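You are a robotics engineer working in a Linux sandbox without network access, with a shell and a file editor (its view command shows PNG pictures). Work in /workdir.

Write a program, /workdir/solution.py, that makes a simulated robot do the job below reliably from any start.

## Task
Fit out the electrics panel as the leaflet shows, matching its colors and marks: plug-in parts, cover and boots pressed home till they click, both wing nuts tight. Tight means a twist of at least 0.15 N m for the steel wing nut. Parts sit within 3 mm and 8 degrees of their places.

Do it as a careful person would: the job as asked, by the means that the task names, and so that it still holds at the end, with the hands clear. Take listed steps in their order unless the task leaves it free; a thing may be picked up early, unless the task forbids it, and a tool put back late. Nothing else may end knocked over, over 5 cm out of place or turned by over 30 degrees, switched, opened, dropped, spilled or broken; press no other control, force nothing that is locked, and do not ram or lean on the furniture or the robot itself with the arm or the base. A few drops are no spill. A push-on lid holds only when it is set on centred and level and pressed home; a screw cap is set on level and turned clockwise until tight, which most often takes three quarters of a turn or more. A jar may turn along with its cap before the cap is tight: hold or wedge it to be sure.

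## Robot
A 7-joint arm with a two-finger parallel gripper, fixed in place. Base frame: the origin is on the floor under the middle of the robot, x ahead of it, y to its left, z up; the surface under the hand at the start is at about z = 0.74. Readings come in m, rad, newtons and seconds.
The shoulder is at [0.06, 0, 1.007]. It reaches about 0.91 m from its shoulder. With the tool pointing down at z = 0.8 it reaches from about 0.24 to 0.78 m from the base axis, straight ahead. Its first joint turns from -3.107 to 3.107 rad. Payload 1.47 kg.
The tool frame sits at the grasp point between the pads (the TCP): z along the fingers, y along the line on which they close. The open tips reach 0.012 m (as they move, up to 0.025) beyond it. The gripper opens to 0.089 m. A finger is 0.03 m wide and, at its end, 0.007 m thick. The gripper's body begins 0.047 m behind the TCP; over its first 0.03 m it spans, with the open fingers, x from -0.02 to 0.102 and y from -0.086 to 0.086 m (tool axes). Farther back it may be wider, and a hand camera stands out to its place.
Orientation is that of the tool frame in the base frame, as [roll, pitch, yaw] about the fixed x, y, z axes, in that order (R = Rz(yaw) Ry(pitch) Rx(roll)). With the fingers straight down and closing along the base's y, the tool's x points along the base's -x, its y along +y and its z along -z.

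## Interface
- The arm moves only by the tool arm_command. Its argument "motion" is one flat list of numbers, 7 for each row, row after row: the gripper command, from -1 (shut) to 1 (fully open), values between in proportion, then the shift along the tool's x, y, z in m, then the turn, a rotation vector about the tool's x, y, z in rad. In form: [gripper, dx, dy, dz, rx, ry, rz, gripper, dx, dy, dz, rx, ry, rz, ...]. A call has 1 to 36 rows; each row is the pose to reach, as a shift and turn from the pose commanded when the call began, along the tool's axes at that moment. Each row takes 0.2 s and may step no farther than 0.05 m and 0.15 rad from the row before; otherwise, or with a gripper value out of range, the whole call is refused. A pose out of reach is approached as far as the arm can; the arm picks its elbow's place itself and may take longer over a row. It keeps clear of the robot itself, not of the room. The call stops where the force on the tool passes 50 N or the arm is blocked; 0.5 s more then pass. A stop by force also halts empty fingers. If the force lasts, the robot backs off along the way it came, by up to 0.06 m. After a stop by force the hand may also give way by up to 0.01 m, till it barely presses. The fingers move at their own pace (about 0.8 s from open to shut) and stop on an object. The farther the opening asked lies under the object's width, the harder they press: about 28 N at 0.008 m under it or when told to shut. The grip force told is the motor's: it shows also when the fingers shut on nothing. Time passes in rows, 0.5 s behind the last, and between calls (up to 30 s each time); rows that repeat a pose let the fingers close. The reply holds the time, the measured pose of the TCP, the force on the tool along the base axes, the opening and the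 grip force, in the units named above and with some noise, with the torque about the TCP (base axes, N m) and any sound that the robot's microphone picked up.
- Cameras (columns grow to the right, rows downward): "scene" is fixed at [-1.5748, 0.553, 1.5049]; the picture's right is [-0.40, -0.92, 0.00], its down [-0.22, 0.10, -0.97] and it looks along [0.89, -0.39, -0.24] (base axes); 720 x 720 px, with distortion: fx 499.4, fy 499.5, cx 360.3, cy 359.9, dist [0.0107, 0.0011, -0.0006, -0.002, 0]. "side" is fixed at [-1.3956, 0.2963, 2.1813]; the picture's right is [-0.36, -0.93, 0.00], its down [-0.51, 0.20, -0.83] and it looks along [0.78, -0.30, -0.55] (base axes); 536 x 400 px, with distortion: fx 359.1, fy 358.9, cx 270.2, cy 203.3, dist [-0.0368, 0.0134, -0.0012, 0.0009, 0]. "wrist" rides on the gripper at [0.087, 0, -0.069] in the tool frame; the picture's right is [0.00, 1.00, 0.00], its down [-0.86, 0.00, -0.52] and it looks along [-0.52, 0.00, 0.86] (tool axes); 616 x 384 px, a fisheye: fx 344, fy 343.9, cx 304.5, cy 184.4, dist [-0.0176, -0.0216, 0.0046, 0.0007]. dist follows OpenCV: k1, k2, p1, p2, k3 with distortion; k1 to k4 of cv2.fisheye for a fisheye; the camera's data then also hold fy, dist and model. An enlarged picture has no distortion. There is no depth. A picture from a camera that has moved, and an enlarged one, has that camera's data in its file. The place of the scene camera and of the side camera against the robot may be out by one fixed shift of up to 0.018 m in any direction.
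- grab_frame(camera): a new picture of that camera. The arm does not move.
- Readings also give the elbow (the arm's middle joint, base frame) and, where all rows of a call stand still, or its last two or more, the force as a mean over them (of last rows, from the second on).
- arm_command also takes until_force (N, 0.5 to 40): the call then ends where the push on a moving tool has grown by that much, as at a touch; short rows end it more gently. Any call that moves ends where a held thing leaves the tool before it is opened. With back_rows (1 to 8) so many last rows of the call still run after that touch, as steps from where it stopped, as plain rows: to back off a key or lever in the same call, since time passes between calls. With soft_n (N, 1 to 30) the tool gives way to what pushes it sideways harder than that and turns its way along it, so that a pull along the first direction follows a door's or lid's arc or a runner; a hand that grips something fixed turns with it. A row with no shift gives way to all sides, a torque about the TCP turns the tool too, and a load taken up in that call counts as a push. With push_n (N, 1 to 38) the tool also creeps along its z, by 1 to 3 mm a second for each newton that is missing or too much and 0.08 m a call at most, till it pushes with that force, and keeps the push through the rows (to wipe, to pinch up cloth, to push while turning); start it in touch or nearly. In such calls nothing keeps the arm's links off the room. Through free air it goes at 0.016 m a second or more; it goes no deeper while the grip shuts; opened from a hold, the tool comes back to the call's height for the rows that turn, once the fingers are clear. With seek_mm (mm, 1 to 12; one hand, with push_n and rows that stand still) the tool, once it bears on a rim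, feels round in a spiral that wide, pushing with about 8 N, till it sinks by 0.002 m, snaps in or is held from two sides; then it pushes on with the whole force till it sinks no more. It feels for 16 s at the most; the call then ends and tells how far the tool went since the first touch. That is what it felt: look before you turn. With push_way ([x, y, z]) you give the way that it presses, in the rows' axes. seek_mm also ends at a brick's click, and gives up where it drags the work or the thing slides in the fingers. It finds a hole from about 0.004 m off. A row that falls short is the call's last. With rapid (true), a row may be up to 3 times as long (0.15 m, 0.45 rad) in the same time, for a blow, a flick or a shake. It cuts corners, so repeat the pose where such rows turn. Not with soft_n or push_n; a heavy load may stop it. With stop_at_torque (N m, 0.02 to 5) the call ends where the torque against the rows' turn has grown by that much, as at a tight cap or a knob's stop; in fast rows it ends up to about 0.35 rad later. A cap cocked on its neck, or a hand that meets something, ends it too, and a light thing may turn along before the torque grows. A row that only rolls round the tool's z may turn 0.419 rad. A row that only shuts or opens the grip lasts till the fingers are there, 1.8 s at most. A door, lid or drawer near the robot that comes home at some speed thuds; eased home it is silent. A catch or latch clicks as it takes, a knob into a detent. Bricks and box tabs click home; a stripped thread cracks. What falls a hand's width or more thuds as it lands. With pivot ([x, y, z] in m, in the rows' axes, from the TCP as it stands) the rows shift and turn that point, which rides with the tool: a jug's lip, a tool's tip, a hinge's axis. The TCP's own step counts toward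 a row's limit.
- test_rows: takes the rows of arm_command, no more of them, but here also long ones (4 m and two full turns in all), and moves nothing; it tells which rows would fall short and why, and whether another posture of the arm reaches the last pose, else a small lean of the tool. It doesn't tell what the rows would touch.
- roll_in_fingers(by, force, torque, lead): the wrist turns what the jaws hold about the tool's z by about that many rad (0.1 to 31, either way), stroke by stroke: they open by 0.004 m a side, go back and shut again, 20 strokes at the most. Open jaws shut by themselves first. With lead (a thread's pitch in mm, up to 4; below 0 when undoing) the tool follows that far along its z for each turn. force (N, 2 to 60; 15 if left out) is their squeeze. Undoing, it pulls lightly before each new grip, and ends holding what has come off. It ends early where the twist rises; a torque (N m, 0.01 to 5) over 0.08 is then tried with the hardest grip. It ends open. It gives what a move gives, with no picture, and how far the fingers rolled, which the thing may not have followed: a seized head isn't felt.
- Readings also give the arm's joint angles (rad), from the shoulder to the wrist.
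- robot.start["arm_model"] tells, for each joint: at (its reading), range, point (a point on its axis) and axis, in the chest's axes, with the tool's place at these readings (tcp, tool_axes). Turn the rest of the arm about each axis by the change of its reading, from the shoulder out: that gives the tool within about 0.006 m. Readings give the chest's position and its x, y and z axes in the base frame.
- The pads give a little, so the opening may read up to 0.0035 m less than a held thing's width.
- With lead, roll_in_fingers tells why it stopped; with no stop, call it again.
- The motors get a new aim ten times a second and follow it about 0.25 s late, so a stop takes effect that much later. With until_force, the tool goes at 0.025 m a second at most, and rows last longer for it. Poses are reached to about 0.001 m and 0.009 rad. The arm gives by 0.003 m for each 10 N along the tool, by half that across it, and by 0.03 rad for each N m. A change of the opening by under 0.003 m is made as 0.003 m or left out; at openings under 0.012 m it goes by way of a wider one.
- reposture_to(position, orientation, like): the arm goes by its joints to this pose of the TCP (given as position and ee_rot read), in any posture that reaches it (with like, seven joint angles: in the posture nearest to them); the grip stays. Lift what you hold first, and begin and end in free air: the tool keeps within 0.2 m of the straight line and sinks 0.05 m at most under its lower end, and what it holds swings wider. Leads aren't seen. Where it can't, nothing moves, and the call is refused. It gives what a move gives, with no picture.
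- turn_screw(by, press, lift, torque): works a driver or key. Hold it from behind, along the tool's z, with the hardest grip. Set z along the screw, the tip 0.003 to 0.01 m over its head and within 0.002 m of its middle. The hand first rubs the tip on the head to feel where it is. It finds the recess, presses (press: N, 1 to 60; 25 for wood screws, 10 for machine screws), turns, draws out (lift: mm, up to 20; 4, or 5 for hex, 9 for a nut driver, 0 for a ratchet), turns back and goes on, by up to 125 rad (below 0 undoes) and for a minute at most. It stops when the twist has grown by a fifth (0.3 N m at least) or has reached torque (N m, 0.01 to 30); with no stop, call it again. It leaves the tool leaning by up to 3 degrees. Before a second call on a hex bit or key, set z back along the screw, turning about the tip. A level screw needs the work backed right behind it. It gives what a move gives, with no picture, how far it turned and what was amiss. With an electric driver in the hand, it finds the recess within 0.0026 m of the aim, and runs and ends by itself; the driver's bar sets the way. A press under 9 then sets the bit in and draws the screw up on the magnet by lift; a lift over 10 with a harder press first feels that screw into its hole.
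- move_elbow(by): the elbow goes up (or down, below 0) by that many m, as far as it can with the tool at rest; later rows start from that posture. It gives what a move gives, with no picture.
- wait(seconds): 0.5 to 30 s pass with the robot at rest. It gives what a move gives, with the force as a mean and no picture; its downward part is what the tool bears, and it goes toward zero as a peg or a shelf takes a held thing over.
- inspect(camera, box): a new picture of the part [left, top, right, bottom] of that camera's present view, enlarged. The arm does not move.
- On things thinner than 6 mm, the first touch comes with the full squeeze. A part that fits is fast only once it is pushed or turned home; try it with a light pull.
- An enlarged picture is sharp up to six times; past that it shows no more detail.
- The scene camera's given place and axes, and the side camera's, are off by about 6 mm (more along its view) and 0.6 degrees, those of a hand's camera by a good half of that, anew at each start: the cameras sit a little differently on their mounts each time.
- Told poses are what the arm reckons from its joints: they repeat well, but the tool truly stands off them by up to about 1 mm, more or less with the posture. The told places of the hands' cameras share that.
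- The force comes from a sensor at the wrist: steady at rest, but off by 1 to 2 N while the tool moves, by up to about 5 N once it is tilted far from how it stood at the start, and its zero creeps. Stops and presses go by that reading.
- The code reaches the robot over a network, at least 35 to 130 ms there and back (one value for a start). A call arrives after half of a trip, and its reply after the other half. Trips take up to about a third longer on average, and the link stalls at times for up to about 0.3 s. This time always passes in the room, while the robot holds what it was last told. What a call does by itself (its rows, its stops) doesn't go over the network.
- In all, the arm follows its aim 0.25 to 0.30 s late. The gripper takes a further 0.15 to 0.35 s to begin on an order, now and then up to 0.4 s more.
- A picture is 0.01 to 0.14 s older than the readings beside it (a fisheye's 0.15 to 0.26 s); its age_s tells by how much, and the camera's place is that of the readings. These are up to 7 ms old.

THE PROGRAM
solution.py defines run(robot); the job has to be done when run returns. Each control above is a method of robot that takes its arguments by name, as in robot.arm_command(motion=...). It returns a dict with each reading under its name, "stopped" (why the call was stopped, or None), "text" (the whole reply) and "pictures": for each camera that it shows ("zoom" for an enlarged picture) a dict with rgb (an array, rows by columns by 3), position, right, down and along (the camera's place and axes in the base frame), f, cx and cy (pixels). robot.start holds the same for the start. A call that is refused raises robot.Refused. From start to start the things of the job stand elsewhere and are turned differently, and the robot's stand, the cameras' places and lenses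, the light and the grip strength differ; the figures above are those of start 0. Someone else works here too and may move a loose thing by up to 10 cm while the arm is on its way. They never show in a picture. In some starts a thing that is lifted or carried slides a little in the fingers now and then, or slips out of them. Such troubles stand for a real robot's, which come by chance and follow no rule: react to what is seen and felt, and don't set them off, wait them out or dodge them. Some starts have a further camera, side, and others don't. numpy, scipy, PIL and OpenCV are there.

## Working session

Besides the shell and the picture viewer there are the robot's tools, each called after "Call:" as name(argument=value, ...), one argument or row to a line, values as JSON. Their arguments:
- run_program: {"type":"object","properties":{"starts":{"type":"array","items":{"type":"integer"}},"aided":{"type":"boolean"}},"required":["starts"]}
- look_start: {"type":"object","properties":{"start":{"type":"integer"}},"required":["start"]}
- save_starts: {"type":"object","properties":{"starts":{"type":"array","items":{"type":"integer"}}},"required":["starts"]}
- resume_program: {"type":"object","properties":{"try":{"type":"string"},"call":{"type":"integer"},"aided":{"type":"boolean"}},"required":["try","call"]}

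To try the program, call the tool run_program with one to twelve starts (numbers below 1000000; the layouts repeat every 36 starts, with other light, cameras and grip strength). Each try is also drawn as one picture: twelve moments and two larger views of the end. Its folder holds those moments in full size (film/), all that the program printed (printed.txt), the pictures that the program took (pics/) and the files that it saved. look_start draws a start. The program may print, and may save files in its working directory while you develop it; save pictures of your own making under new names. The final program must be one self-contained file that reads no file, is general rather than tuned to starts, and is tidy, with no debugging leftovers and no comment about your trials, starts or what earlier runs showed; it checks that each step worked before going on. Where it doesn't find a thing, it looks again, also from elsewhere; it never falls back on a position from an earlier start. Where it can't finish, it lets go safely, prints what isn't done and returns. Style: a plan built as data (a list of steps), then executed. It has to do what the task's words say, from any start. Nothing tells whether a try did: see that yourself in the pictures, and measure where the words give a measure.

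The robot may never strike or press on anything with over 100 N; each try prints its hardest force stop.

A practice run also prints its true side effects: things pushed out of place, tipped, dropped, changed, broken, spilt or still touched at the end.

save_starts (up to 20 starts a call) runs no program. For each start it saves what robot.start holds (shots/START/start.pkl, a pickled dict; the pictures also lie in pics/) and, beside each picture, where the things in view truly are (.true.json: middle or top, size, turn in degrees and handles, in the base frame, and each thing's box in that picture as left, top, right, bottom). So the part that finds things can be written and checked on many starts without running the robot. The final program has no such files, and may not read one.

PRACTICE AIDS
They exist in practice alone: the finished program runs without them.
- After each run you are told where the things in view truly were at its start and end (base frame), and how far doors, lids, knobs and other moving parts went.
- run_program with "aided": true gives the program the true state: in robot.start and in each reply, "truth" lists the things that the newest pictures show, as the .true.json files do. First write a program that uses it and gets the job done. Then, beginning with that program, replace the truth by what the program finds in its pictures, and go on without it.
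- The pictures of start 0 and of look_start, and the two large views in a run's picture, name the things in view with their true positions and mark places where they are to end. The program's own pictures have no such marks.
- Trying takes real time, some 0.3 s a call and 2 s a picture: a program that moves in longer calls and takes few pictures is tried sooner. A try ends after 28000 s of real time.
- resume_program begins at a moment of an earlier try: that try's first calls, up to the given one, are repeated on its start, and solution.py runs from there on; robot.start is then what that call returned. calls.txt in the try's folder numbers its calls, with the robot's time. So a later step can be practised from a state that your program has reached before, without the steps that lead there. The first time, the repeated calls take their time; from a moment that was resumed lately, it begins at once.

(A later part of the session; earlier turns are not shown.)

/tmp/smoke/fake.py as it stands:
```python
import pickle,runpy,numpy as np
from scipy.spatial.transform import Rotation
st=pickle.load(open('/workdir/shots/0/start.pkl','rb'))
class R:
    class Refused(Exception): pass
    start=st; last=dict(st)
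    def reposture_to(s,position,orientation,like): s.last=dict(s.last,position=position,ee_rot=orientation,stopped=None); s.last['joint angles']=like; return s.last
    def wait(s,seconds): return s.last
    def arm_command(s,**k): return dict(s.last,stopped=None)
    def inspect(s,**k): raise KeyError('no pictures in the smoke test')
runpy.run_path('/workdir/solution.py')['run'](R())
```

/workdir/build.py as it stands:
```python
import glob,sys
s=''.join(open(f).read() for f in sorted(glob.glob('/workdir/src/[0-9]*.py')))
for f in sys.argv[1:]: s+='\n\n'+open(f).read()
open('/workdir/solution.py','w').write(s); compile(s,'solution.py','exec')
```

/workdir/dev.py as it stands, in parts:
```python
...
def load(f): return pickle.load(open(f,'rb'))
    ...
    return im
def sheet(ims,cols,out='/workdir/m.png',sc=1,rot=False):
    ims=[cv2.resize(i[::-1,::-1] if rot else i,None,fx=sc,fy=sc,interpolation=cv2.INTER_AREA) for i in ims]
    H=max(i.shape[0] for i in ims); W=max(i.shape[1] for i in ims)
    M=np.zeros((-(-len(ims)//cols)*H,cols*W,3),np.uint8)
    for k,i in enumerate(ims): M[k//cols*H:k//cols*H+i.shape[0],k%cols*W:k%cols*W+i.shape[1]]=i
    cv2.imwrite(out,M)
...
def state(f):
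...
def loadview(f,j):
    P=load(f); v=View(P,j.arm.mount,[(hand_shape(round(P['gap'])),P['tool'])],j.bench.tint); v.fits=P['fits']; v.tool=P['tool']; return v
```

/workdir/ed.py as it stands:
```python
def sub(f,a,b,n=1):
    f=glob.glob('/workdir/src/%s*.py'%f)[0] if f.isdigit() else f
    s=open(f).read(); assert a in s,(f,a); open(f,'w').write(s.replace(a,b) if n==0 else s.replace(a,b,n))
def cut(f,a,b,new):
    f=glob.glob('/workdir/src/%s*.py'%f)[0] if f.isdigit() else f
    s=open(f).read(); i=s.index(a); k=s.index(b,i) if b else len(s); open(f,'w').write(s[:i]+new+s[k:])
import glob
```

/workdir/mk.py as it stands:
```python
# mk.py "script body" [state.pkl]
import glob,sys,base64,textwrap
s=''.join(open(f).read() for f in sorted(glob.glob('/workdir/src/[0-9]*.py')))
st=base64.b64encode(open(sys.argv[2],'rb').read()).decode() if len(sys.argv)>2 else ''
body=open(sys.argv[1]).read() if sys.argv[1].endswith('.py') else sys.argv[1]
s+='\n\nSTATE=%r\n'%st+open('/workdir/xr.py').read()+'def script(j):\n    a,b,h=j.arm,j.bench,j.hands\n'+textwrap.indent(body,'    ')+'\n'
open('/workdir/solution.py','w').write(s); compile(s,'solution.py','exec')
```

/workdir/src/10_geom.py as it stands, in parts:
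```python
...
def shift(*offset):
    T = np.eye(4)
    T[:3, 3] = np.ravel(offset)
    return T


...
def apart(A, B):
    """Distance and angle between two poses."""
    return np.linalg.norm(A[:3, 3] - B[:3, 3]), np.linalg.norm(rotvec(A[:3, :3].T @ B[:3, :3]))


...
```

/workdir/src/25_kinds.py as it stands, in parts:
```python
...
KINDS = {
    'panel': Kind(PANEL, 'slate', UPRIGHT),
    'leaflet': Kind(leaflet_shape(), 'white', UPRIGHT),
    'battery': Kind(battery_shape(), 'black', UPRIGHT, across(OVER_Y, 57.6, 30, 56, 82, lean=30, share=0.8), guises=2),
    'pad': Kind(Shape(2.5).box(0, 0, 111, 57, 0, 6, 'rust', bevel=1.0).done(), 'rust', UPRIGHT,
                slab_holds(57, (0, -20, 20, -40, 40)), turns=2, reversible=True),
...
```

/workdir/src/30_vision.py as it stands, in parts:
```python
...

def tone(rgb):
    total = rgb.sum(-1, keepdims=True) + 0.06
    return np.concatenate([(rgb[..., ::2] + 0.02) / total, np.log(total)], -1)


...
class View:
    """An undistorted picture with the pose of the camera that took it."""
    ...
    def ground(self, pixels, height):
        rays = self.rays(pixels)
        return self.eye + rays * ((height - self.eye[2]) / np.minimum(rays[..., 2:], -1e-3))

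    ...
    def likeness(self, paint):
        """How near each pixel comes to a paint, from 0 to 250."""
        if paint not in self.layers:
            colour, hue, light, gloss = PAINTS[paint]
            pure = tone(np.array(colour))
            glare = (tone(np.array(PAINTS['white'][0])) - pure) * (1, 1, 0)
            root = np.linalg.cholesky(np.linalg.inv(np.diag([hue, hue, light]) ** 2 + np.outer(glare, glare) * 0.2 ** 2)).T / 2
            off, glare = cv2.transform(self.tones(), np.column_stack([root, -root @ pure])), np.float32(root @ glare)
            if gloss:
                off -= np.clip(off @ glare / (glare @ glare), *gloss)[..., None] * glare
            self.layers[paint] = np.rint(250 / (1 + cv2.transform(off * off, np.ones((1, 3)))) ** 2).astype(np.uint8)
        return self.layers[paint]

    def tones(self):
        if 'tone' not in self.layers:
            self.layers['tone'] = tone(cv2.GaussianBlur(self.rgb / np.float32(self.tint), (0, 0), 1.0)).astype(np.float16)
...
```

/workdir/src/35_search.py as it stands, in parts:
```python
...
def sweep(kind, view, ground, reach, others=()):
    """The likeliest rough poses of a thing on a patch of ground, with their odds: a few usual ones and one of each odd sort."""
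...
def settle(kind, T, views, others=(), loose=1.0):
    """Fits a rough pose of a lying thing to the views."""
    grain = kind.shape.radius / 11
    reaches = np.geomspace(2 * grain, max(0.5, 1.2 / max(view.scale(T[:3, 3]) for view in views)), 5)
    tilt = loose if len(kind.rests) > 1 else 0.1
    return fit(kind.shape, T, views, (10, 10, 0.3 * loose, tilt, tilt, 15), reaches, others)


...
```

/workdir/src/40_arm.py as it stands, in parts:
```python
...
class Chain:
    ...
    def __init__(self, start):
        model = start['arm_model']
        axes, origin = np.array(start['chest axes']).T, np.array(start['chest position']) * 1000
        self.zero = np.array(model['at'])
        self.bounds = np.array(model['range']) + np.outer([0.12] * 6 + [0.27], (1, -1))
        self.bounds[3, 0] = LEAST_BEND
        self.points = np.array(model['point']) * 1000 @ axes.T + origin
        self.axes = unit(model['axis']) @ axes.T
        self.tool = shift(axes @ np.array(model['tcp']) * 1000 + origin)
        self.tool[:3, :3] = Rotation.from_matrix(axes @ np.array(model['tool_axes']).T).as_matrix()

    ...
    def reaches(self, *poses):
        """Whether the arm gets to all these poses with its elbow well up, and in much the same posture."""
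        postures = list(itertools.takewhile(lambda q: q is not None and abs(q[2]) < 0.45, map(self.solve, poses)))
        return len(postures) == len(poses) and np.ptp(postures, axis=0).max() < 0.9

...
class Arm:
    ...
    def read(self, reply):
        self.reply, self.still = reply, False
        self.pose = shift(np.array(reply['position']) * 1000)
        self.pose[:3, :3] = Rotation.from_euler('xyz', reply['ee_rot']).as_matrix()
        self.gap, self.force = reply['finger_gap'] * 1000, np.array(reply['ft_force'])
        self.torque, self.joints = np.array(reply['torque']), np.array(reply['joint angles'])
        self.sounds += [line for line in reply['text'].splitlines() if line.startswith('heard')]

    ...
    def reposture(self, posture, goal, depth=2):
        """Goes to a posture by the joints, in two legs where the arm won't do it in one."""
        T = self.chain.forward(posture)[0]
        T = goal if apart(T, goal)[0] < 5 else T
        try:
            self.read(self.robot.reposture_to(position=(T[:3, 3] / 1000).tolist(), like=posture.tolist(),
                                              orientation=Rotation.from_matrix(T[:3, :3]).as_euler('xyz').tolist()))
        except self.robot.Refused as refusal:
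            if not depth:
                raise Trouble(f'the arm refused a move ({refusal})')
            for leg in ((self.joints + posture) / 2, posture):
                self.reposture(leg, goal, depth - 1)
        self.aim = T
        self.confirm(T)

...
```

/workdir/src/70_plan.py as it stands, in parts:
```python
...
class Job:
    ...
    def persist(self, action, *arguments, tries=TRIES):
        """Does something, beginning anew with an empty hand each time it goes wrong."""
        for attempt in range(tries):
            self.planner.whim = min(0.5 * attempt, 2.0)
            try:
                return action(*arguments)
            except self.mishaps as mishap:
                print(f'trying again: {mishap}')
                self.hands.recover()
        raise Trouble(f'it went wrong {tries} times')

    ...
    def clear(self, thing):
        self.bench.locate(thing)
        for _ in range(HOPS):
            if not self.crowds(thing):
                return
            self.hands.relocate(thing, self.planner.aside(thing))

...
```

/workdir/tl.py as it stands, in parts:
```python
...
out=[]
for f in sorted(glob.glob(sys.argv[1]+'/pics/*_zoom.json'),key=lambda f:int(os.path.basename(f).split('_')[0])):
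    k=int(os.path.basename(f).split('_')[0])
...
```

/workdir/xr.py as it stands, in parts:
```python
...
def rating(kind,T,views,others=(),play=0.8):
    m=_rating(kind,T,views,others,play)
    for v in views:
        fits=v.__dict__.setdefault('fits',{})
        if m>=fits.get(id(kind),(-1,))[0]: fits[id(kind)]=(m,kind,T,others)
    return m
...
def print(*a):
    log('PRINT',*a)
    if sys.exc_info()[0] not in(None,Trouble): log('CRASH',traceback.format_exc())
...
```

```bash
cd /workdir; for x in 051_start148:1219 054_start213:996 051_start172:1351 053_start183:1068 054_start188:231; do f=runs/${x%:*}/log.txt; echo "== $x"; grep -B5 -A4 "#${x#*:} " $f | sed -E 's/ +/ /g; s/the force on the tool passed its limit at/LIMIT/; s/\(the readings are from after the stop\)//' | cut -c1-170; done; grep -h -o 'passed its limit at [0-9]* N' runs/0[45]*/text.txt | sort | uniq -c; grep -H -E 'passed its limit at ([6-9][0-9]|[0-9]{3}) N' runs/0[45]*/log.txt | sed -E 's/ +/ /g' | cut -c6-190
```

```text
== 051_start148:1219
 #1212 t1717 arm2 p[ -4.2 -34. 178.4] F[ 0.5 0.4 -0.8] M[-0.07 0.08 0.02] g2.9 
 #1213 t1721 rep p[-70.3 95.2 178.9] F[ 0.7 0.1 -0.3] M[-0.02 0.11 0.02] g2.9 
 #1214 t1721 arm1 p[-70. 95.6 156.2] F[ 0.4 0.4 -0.3] M[-0.05 0.05 0.03] g2.9 
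bring() -> p[-69.8 95.3 103. ] r[ 0. 0. -15.] in-hand change p[0. 0. 0.] r[0. 0. 0.] TRUE[ 1.2 0.5 -1.1] tilt1 cpu0.9
 #1218 t1724 arm1 p[-70.2 95.4 150. ] F[ 0.2 -0.2 -0.2] M[0.03 0.04 0.02] g2.9 
 #1219 t1726 arm6 {'until_force': 8} p[-73.5 95.8 143.2] F[-2.1 0.4 -0.3] M[-0.03 0.23 0. ] g3.3 stopped in row 5: LIMIT 50 N  
lower() -> 6.62 cpu0.0
 #1220 t1726 arm1 p[-73.5 95.8 143.2] F[-3.2 -2.3 2.7] M[-0.08 0.25 0. ] g2.9 
 #1221 t1731 arm21 {'stop_at_torque': 0.25} p[-72.7 92.1 142.4] F[ 1.5 -3.1 2.2] M[-0.01 0.07 0.03] g2.9 
 #1222 t1733 arm4 p[-72.7 92.1 142.4] F[ 3.3 -0.4 -6.3] M[0.1 0. 0.03] g2.9 
== 054_start213:996
 #989 t1344 arm2 p[ -3.7 -35.2 179.2] F[-0.5 -0.2 -0.6] M[ 0.01 -0.08 0. ] g2.7 
 #990 t1348 rep p[ 69.9 95.6 179. ] F[-0.4 -0.5 -0.1] M[ 0.06 -0.08 0. ] g2.7 
 #991 t1349 arm1 p[ 70.3 95.2 156.4] F[-0.4 -0.2 0.1] M[ 0.02 -0.06 0. ] g2.7 
bring() -> p[ 70.3 94.8 103. ] r[ 0. 0. -30.1] in-hand change p[0. 0. 0.] r[0. 0. 0.] TRUE[ 0.4 1.1 -0.6] tilt0 cpu0.8
 #995 t1352 arm1 p[ 70. 95.5 149.9] F[-0.5 -0.4 -0.3] M[ 0.05 -0.08 0.01] g2.7 
 #996 t1353 arm6 {'until_force': 8} p[ 68.1 95.9 144.5] F[-1.1 0.2 1.1] M[ 0.08 -0.02 0.01] g2.7 stopped in row 5: LIMIT 50 N  
lower() -> 8.38 cpu0.0
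 #997 t1354 arm1 p[ 67.4 96.1 142.5] F[-2.1 -0.2 0.7] M[ 0.03 -0.04 0.01] g2.7 
 #998 t1359 arm20 {'stop_at_torque': 0.25} p[ 67.9 92.4 142. ] F[-0.7 -4.4 0.4] M[ 0.15 -0.08 0.02] g2.7 
 #999 t1360 arm4 p[ 67.9 92.4 142. ] F[ 2.7 -0.7 -8.4] M[ 0.17 -0.15 0. ] g2.7 
== 051_start172:1351
aside(wing nut) -> drag L0 p[-138.1 156.4 25.6] r[ 179.8 -0. -150. ] g0 way [-11. 20. 0.] cpu5.8
next_move(wing nut) -> drag L0 p[-138.1 156.4 25.6] r[ 179.8 -0. -150. ] g0 way [-11. 20. 0.] cpu23.7
 #1348 t2076 rep p[-138.4 157. 60.4] F[ 0.4 -1.6 -1.2] M[0.24 0.08 0.02] g0.0 
 #1349 t2076 arm1 p[-138.1 156.1 43.4] F[ 0.6 -1.8 -1.4] M[0.27 0.11 0.01] g0.0 
 #1350 t2078 arm8 {'until_force': 3} p[-138. 156.7 25.4] F[ 0.5 -1.7 -1.2] M[0.25 0.09 0.02] g0.0 
 #1351 t2080 arm5 {'until_force': 15} p[-145. 166.8 26.6] F[ 0.6 -1.7 -1.2] M[0.24 0.09 0.01] g0.0 stopped in row 5: LIMIT 50 N  
 #1352 t2081 arm1 p[-143.5 164.2 26.1] F[ 0.4 -1.6 -1.4] M[0.24 0.08 0.02] g0.0 
 #1353 t2082 arm3 p[-143.5 165.5 61.1] F[ 0.3 -1.7 -1.3] M[0.25 0.06 0.01] g0.0 
drag(wing nut) -> None cpu0.0
 #1354 t2083 rep p[-174.6 190.2 141.6] F[ 0.7 -1.9 -1.4] M[0.32 0.13 0.04] g0.0 
== 053_start183:1068
 #1063 t1833 arm2 p[-36.4 75.9 137.8] F[ 0.9 -1.9 9.6] M[0.04 0.27 0. ] g0.0 
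 #1064 t1834 arm2 p[-35.9 76. 138.1] F[ 1. -1.8 12.4] M[0.03 0.28 0. ] g0.0 
 #1065 t1835 arm2 p[-34.3 76.3 137.9] F[ 1.2 -0.7 15.9] M[0.08 0.3 0.01] g0.0 
 #1066 t1836 arm2 p[-32.3 76.7 137.8] F[ 2.4 1.1 17.1] M[0.14 0.25 0. ] g0.0 
 #1067 t1837 arm2 p[-30.8 77.1 137.5] F[ 4.3 3.2 19. ] M[0.19 0.23 0.01] g0.0 
 #1068 t1839 arm2 p[-35.2 74.5 129.7] F[ 1.4 -0.9 1. ] M[0.08 0.25 0. ] g0.0 stopped in row 2: LIMIT 50 N  
 #1070 t1841 arm1 p[-37.1 75.5 129.8] F[ 2.2 -1.5 2.4] M[0.07 0.24 0. ] g0.0 
 #1071 t1842 arm2 p[-37.6 76.4 164.1] F[ 1.8 -0.7 -0.1] M[0.09 0.27 0. ] g0.0 
press(black boot) -> False cpu0.1
PRINT trying again: the black boot is not home
== 054_start188:231
 #226 t331 arm2 p[ -5.1 -34.4 79.7] F[-3.3 -3.2 13. ] M[-0.24 0.2 0.02] g0.0 
 #227 t332 arm2 p[ -5.4 -34.5 79.1] F[-3.8 -3. 15.9] M[-0.29 0.21 0.01] g0.0 
 #228 t333 arm2 p[ -5.4 -34.4 78.8] F[-4.3 -3.8 17.9] M[-0.32 0.24 0.01] g0.0 
 #229 t334 arm2 p[ -5.4 -34.2 78.3] F[-4.8 -4.5 22.2] M[-0.34 0.22 0.01] g0.0 
 #230 t335 arm2 p[ -5.7 -34.4 77.9] F[-4.3 -4. 24. ] M[-0.36 0.22 0.02] g0.0 
 #231 t336 arm2 p[ -6.4 -34.2 74.5] F[-1.2 -0.1 1.7] M[-0.12 -0.03 0.01] g0.0 stopped in row 2: LIMIT 50 N  heard: snap
 #233 t338 arm1 p[ -4.8 -33.8 74.5] F[-0.4 0.6 -0.2] M[-0.09 -0.05 -0.01] g0.0 
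 #234 t339 arm2 p[ -4.9 -34.9 109.7] F[-0.6 0.7 -0.1] M[-0.11 -0.08 0. ] g0.0 
press(relay) -> True cpu0.1
=== snapshot 234 after step 3 relay t 339 real 466 cpu 57 MB 322
     24 passed its limit at 50 N
      1 passed its limit at 51 N
      1 passed its limit at 60 N
      1 passed its limit at 61 N
      3 passed its limit at 62 N
      3 passed its limit at 63 N
      1 passed its limit at 69 N
      1 passed its limit at 73 N
      1 passed its limit at 74 N
      2 passed its limit at 75 N
      1 passed its limit at 80 N
      1 passed its limit at 81 N
      1 passed its limit at 82 N
043_start9/log.txt: #2257 t3770 arm5 p[-141.1 102.7 105.2] F[0.6 0.3 1.9] M[-0.16 -0.19 0.1 ] g15.5 stopped in row 5: the force on the tool passed its limit at 63 N (the readings are fr
043_start9/log.txt:PRINT trying again: the arm fell short (stopped in row 5: the force on the tool passed its limit at 63 N (the readings are from after the stop); the commanded pose is
043_start9/log.txt: #2261 t3776 arm5 p[-141.3 103.5 100.4] F[0.8 0.7 1.5] M[-0.16 -0.13 0.17] g15.5 stopped in row 5: the force on the tool passed its limit at 75 N (the readings are fr
043_start9/log.txt:PRINT trying again: the arm fell short (stopped in row 5: the force on the tool passed its limit at 75 N (the readings are from after the stop); the commanded pose is
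043_start9/log.txt: #2265 t3782 arm5 p[-141.2 103.2 101.9] F[0.1 0.4 1.3] M[-0.14 -0.12 0.06] g15.5 stopped in row 5: the force on the tool passed its limit at 74 N (the readings are fr
043_start9/log.txt:PRINT trying again: the arm fell short (stopped in row 5: the force on the tool passed its limit at 74 N (the readings are from after the stop); the commanded pose is
043_start9/log.txt: #2269 t3788 arm5 p[-141.5 103.3 102.4] F[0. 0.6 0.9] M[-0.1 -0.1 0.06] g15.5 stopped in row 5: the force on the tool passed its limit at 73 N (the readings are from 
043_start9/log.txt:PRINT trying again: the arm fell short (stopped in row 5: the force on the tool passed its limit at 73 N (the readings are from after the stop); the commanded pose is
043_start9/log.txt: #2274 t3797 arm5 p[-97.2 259.3 94.4] F[-0.4 0.6 0.9] M[ 0.08 -0.06 0.03] g15.5 stopped in row 5: the force on the tool passed its limit at 80 N (the readings are fro
043_start9/log.txt:PRINT trying again: the arm fell short (stopped in row 5: the force on the tool passed its limit at 80 N (the readings are from after the stop); the commanded pose is
043_start9/log.txt: #2278 t3802 arm3 p[-95.1 252.9 92.9] F[0. 0.3 1. ] M[ 0.08 -0.05 -0.02] g15.5 stopped in row 3: the force on the tool passed its limit at 62 N (the readings are from
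043_start9/log.txt:PRINT trying again: the arm fell short (stopped in row 3: the force on the tool passed its limit at 62 N (the readings are from after the stop); the commanded pose is
043_start9/log.txt: #2282 t3807 arm3 p[-95. 253.4 89.2] F[-0.2 -0.8 0.3] M[ 0.03 -0.05 0.01] g15.5 stopped in row 3: the force on the tool passed its limit at 63 N (the readings are fro
043_start9/log.txt:PRINT trying again: the arm fell short (stopped in row 3: the force on the tool passed its limit at 63 N (the readings are from after the stop); the commanded pose is
043_start9/log.txt: #2286 t3813 arm3 p[-97.3 250.5 65.4] F[ 0.6 -0.2 1.6] M[ 0.13 -0.03 -0.1 ] g15.5 stopped in row 3: the force on the tool passed its limit at 69 N (the readings are f
043_start9/log.txt:PRINT trying again: the arm fell short (stopped in row 3: the force on the tool passed its limit at 69 N (the readings are from after the stop); the commanded pose is
043_start9/log.txt: #2291 t3821 arm5 p[-141.3 103.3 101.9] F[-0.1 0.5 1.3] M[-0.15 -0.11 0.05] g15.5 stopped in row 5: the force on the tool passed its limit at 75 N (the readings are f
043_start9/log.txt:PRINT trying again: the arm fell short (stopped in row 5: the force on the tool passed its limit at 75 N (the readings are from after the stop); the commanded pose is
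043_start9/log.txt: #2295 t3826 arm5 p[-141.2 102.7 104.3] F[0.8 0.8 1.7] M[-0.2 -0.15 0.16] g15.5 stopped in row 5: the force on the tool passed its limit at 63 N (the readings are fro
043_start9/log.txt:PRINT trying again: the arm fell short (stopped in row 5: the force on the tool passed its limit at 63 N (the readings are from after the stop); the commanded pose is
043_start9/log.txt: #2299 t3832 arm5 p[-141.1 103. 101.7] F[0.5 0.9 0.2] M[-0.03 -0.03 0.14] g15.5 stopped in row 5: the force on the tool passed its limit at 81 N (the readings are fro
043_start9/log.txt:PRINT trying again: the arm fell short (stopped in row 5: the force on the tool passed its limit at 81 N (the readings are from after the stop); the commanded pose is
043_start9/log.txt: #2303 t3838 arm5 p[-140.7 102.6 104.5] F[-0.2 -0.2 5.2] M[-0.22 -0.55 -0.01] g15.5 stopped in row 5: the force on the tool passed its limit at 62 N (the readings are
043_start9/log.txt:PRINT trying again: the arm fell short (stopped in row 5: the force on the tool passed its limit at 62 N (the readings are from after the stop); the commanded pose is
043_start9/log.txt: #2308 t3846 arm5 p[-97.5 253.9 64.1] F[-1.2 0.4 0.8] M[-0.01 -0.09 0.14] g15.5 stopped in row 5: the force on the tool passed its limit at 61 N (the readings are fro
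043_start9/log.txt:PRINT trying again: the arm fell short (stopped in row 5: the force on the tool passed its limit at 61 N (the readings are from after the stop); the commanded pose is
043_start9/log.txt: #2312 t3851 arm3 p[-97.3 252.5 59.4] F[-0.4 0. 2.2] M[ 0.15 0. -0.01] g15.5 stopped in row 3: the force on the tool passed its limit at 60 N (the readings are from a
043_start9/log.txt:PRINT trying again: the arm fell short (stopped in row 3: the force on the tool passed its limit at 60 N (the readings are from after the stop); the commanded pose is
050_start121/log.txt: #1386 t1927 arm2 p[ 37.1 65.7 121.7] F[ 0.1 -0.6 0.5] M[0.09 0.06 0.04] g15.7 stopped in row 2: the force on the tool passed its limit at 82 N (the readings are fr
050_start125/log.txt: #1398 t2087 arm2 p[ 39.4 64.2 128.5] F[-0.2 -1.6 2.1] M[0.01 0.14 0.01] g16.0 stopped in row 2: the force on the tool passed its limit at 62 N (the readings are fr
```

```bash
cd /workdir; cat > e.py <<'EOF'
exec(open('/workdir/ed.py').read())
sub('30','''}


def tone(rgb):''','''}
RIVALS = {'red': 'wood'}


def tone(rgb):''')
sub('30','''        """How near each pixel comes to a paint, from 0 to 250."""''','''        """How near each pixel comes to a paint, and nearer than to its rival, from 0 to 250."""''')
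sub('30','''** 2).astype(np.uint8)
        return self.layers[paint]
''','''** 2).astype(np.uint8)
            if paint in RIVALS:
                self.layers[paint] = cv2.subtract(self.layers[paint], self.likeness(RIVALS[paint]))
        return self.layers[paint]
''')
sub('40','''        self.zero = np.array(model['at'])
''','''        self.zero, self.refused = np.array(model['at']), []
''')
sub('40','''        postures = list(itertools.takewhile(''','''        if any(np.less(apart(T, refused), (25, 0.3)).all() for T in poses for refused in self.refused):
            return False
        postures = list(itertools.takewhile(''')
sub('40','''            if not depth:
''','''            if not depth:
                self.chain.refused.append(goal)
''')
sub('70','''            self.planner.whim = min(0.5 * attempt, 2.0)
''','''            self.planner.whim = min(0.5 * attempt, 2.0)
            if attempt % 4 == 0:
                self.arm.chain.refused.clear()
''')
EOF
python3 e.py; cat > t82.py <<'EOF'
from dev import *
import json,re
def pic(d,k):
    P=json.load(open('%s/pics/%03d_zoom.json'%(d,k))); P['rgb']=cv2.imread('%s/pics/%03d_zoom.png'%(d,k))[:,:,::-1]; return P
d='runs/057_start264'; tint=np.array([185,173,155.]); K=KINDS['red boot']
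for ks in ((1556,1559),(1584,1587),(1611,1614),(1686,1689),(1724,1727),(1787,1790),(2564,2567),(2666,2669),(2703,2706)):
    out=[]
    for on in (0,1):
        RIVALS.clear(); RIVALS.update({'red':'wood'} if on else {})
        V=[View(pic(d,k),tint=tint) for k in ks]; p=V[0].ground((308,308),748); best=0
        for z in (740,746):
            for odds,T in sweep(K,V[0],shift(p[0],p[1],z),12): best=max(best,rating(K,settle(K,T,V,(),5.0),V))
        out.append(round(float(best),2))
    print(ks,out)
res=collections.defaultdict(list)
for dd in sorted(glob.glob('runs/054*')+glob.glob('runs/052*')):
    st=sorted(glob.glob(dd+'/state*.pkl'),key=lambda s:int(re.findall(r'(\d+)\.pkl',s)[0])); j=state(st[-1])
    for f in sorted(glob.glob(dd+'/v*.pkl'))[17:]:
        P=load(f)
        for m,n,T in P['fits']:
            if n in('red boot','red fuse') and m>0.25:
                r=[]
                for on in (0,1):
                    RIVALS.clear(); RIVALS.update({'red':'wood'} if on else {}); r.append(rating(KINDS[n],T,[loadview(f,j)]))
                res[n].append(r[1]/max(r[0],1e-3))
for n,v in res.items(): print(n,len(v),np.percentile(v,(0,2,10,50)))
EOF
timeout 280 python3 t82.py; python3 mk.py "whole(j)"; cd /tmp/smoke; rm -f log.txt; timeout 200 python3 fake.py >/dev/null 2>&1; grep Error log.txt | sort | uniq -c
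```

```text
(1556, 1559) [0.54, 0.53]
(1584, 1587) [0.11, 0.06]
(1611, 1614) [0.16, 0.05]
(1686, 1689) [0.23, 0.05]
(1724, 1727) [0.2, 0.04]
(1787, 1790) [0.25, 0.04]
(2564, 2567) [0.14, 0.06]
(2666, 2669) [0.21, 0.05]
(2703, 2706) [0.2, 0.08]
red fuse 231 [0.94 0.96 0.98 1.  ]
red boot 62 [0.99 1.   1.   1.  ]
      6     def inspect(s,**k): raise KeyError('no pictures in the smoke test')
      6 KeyError: 'no pictures in the smoke test'
```

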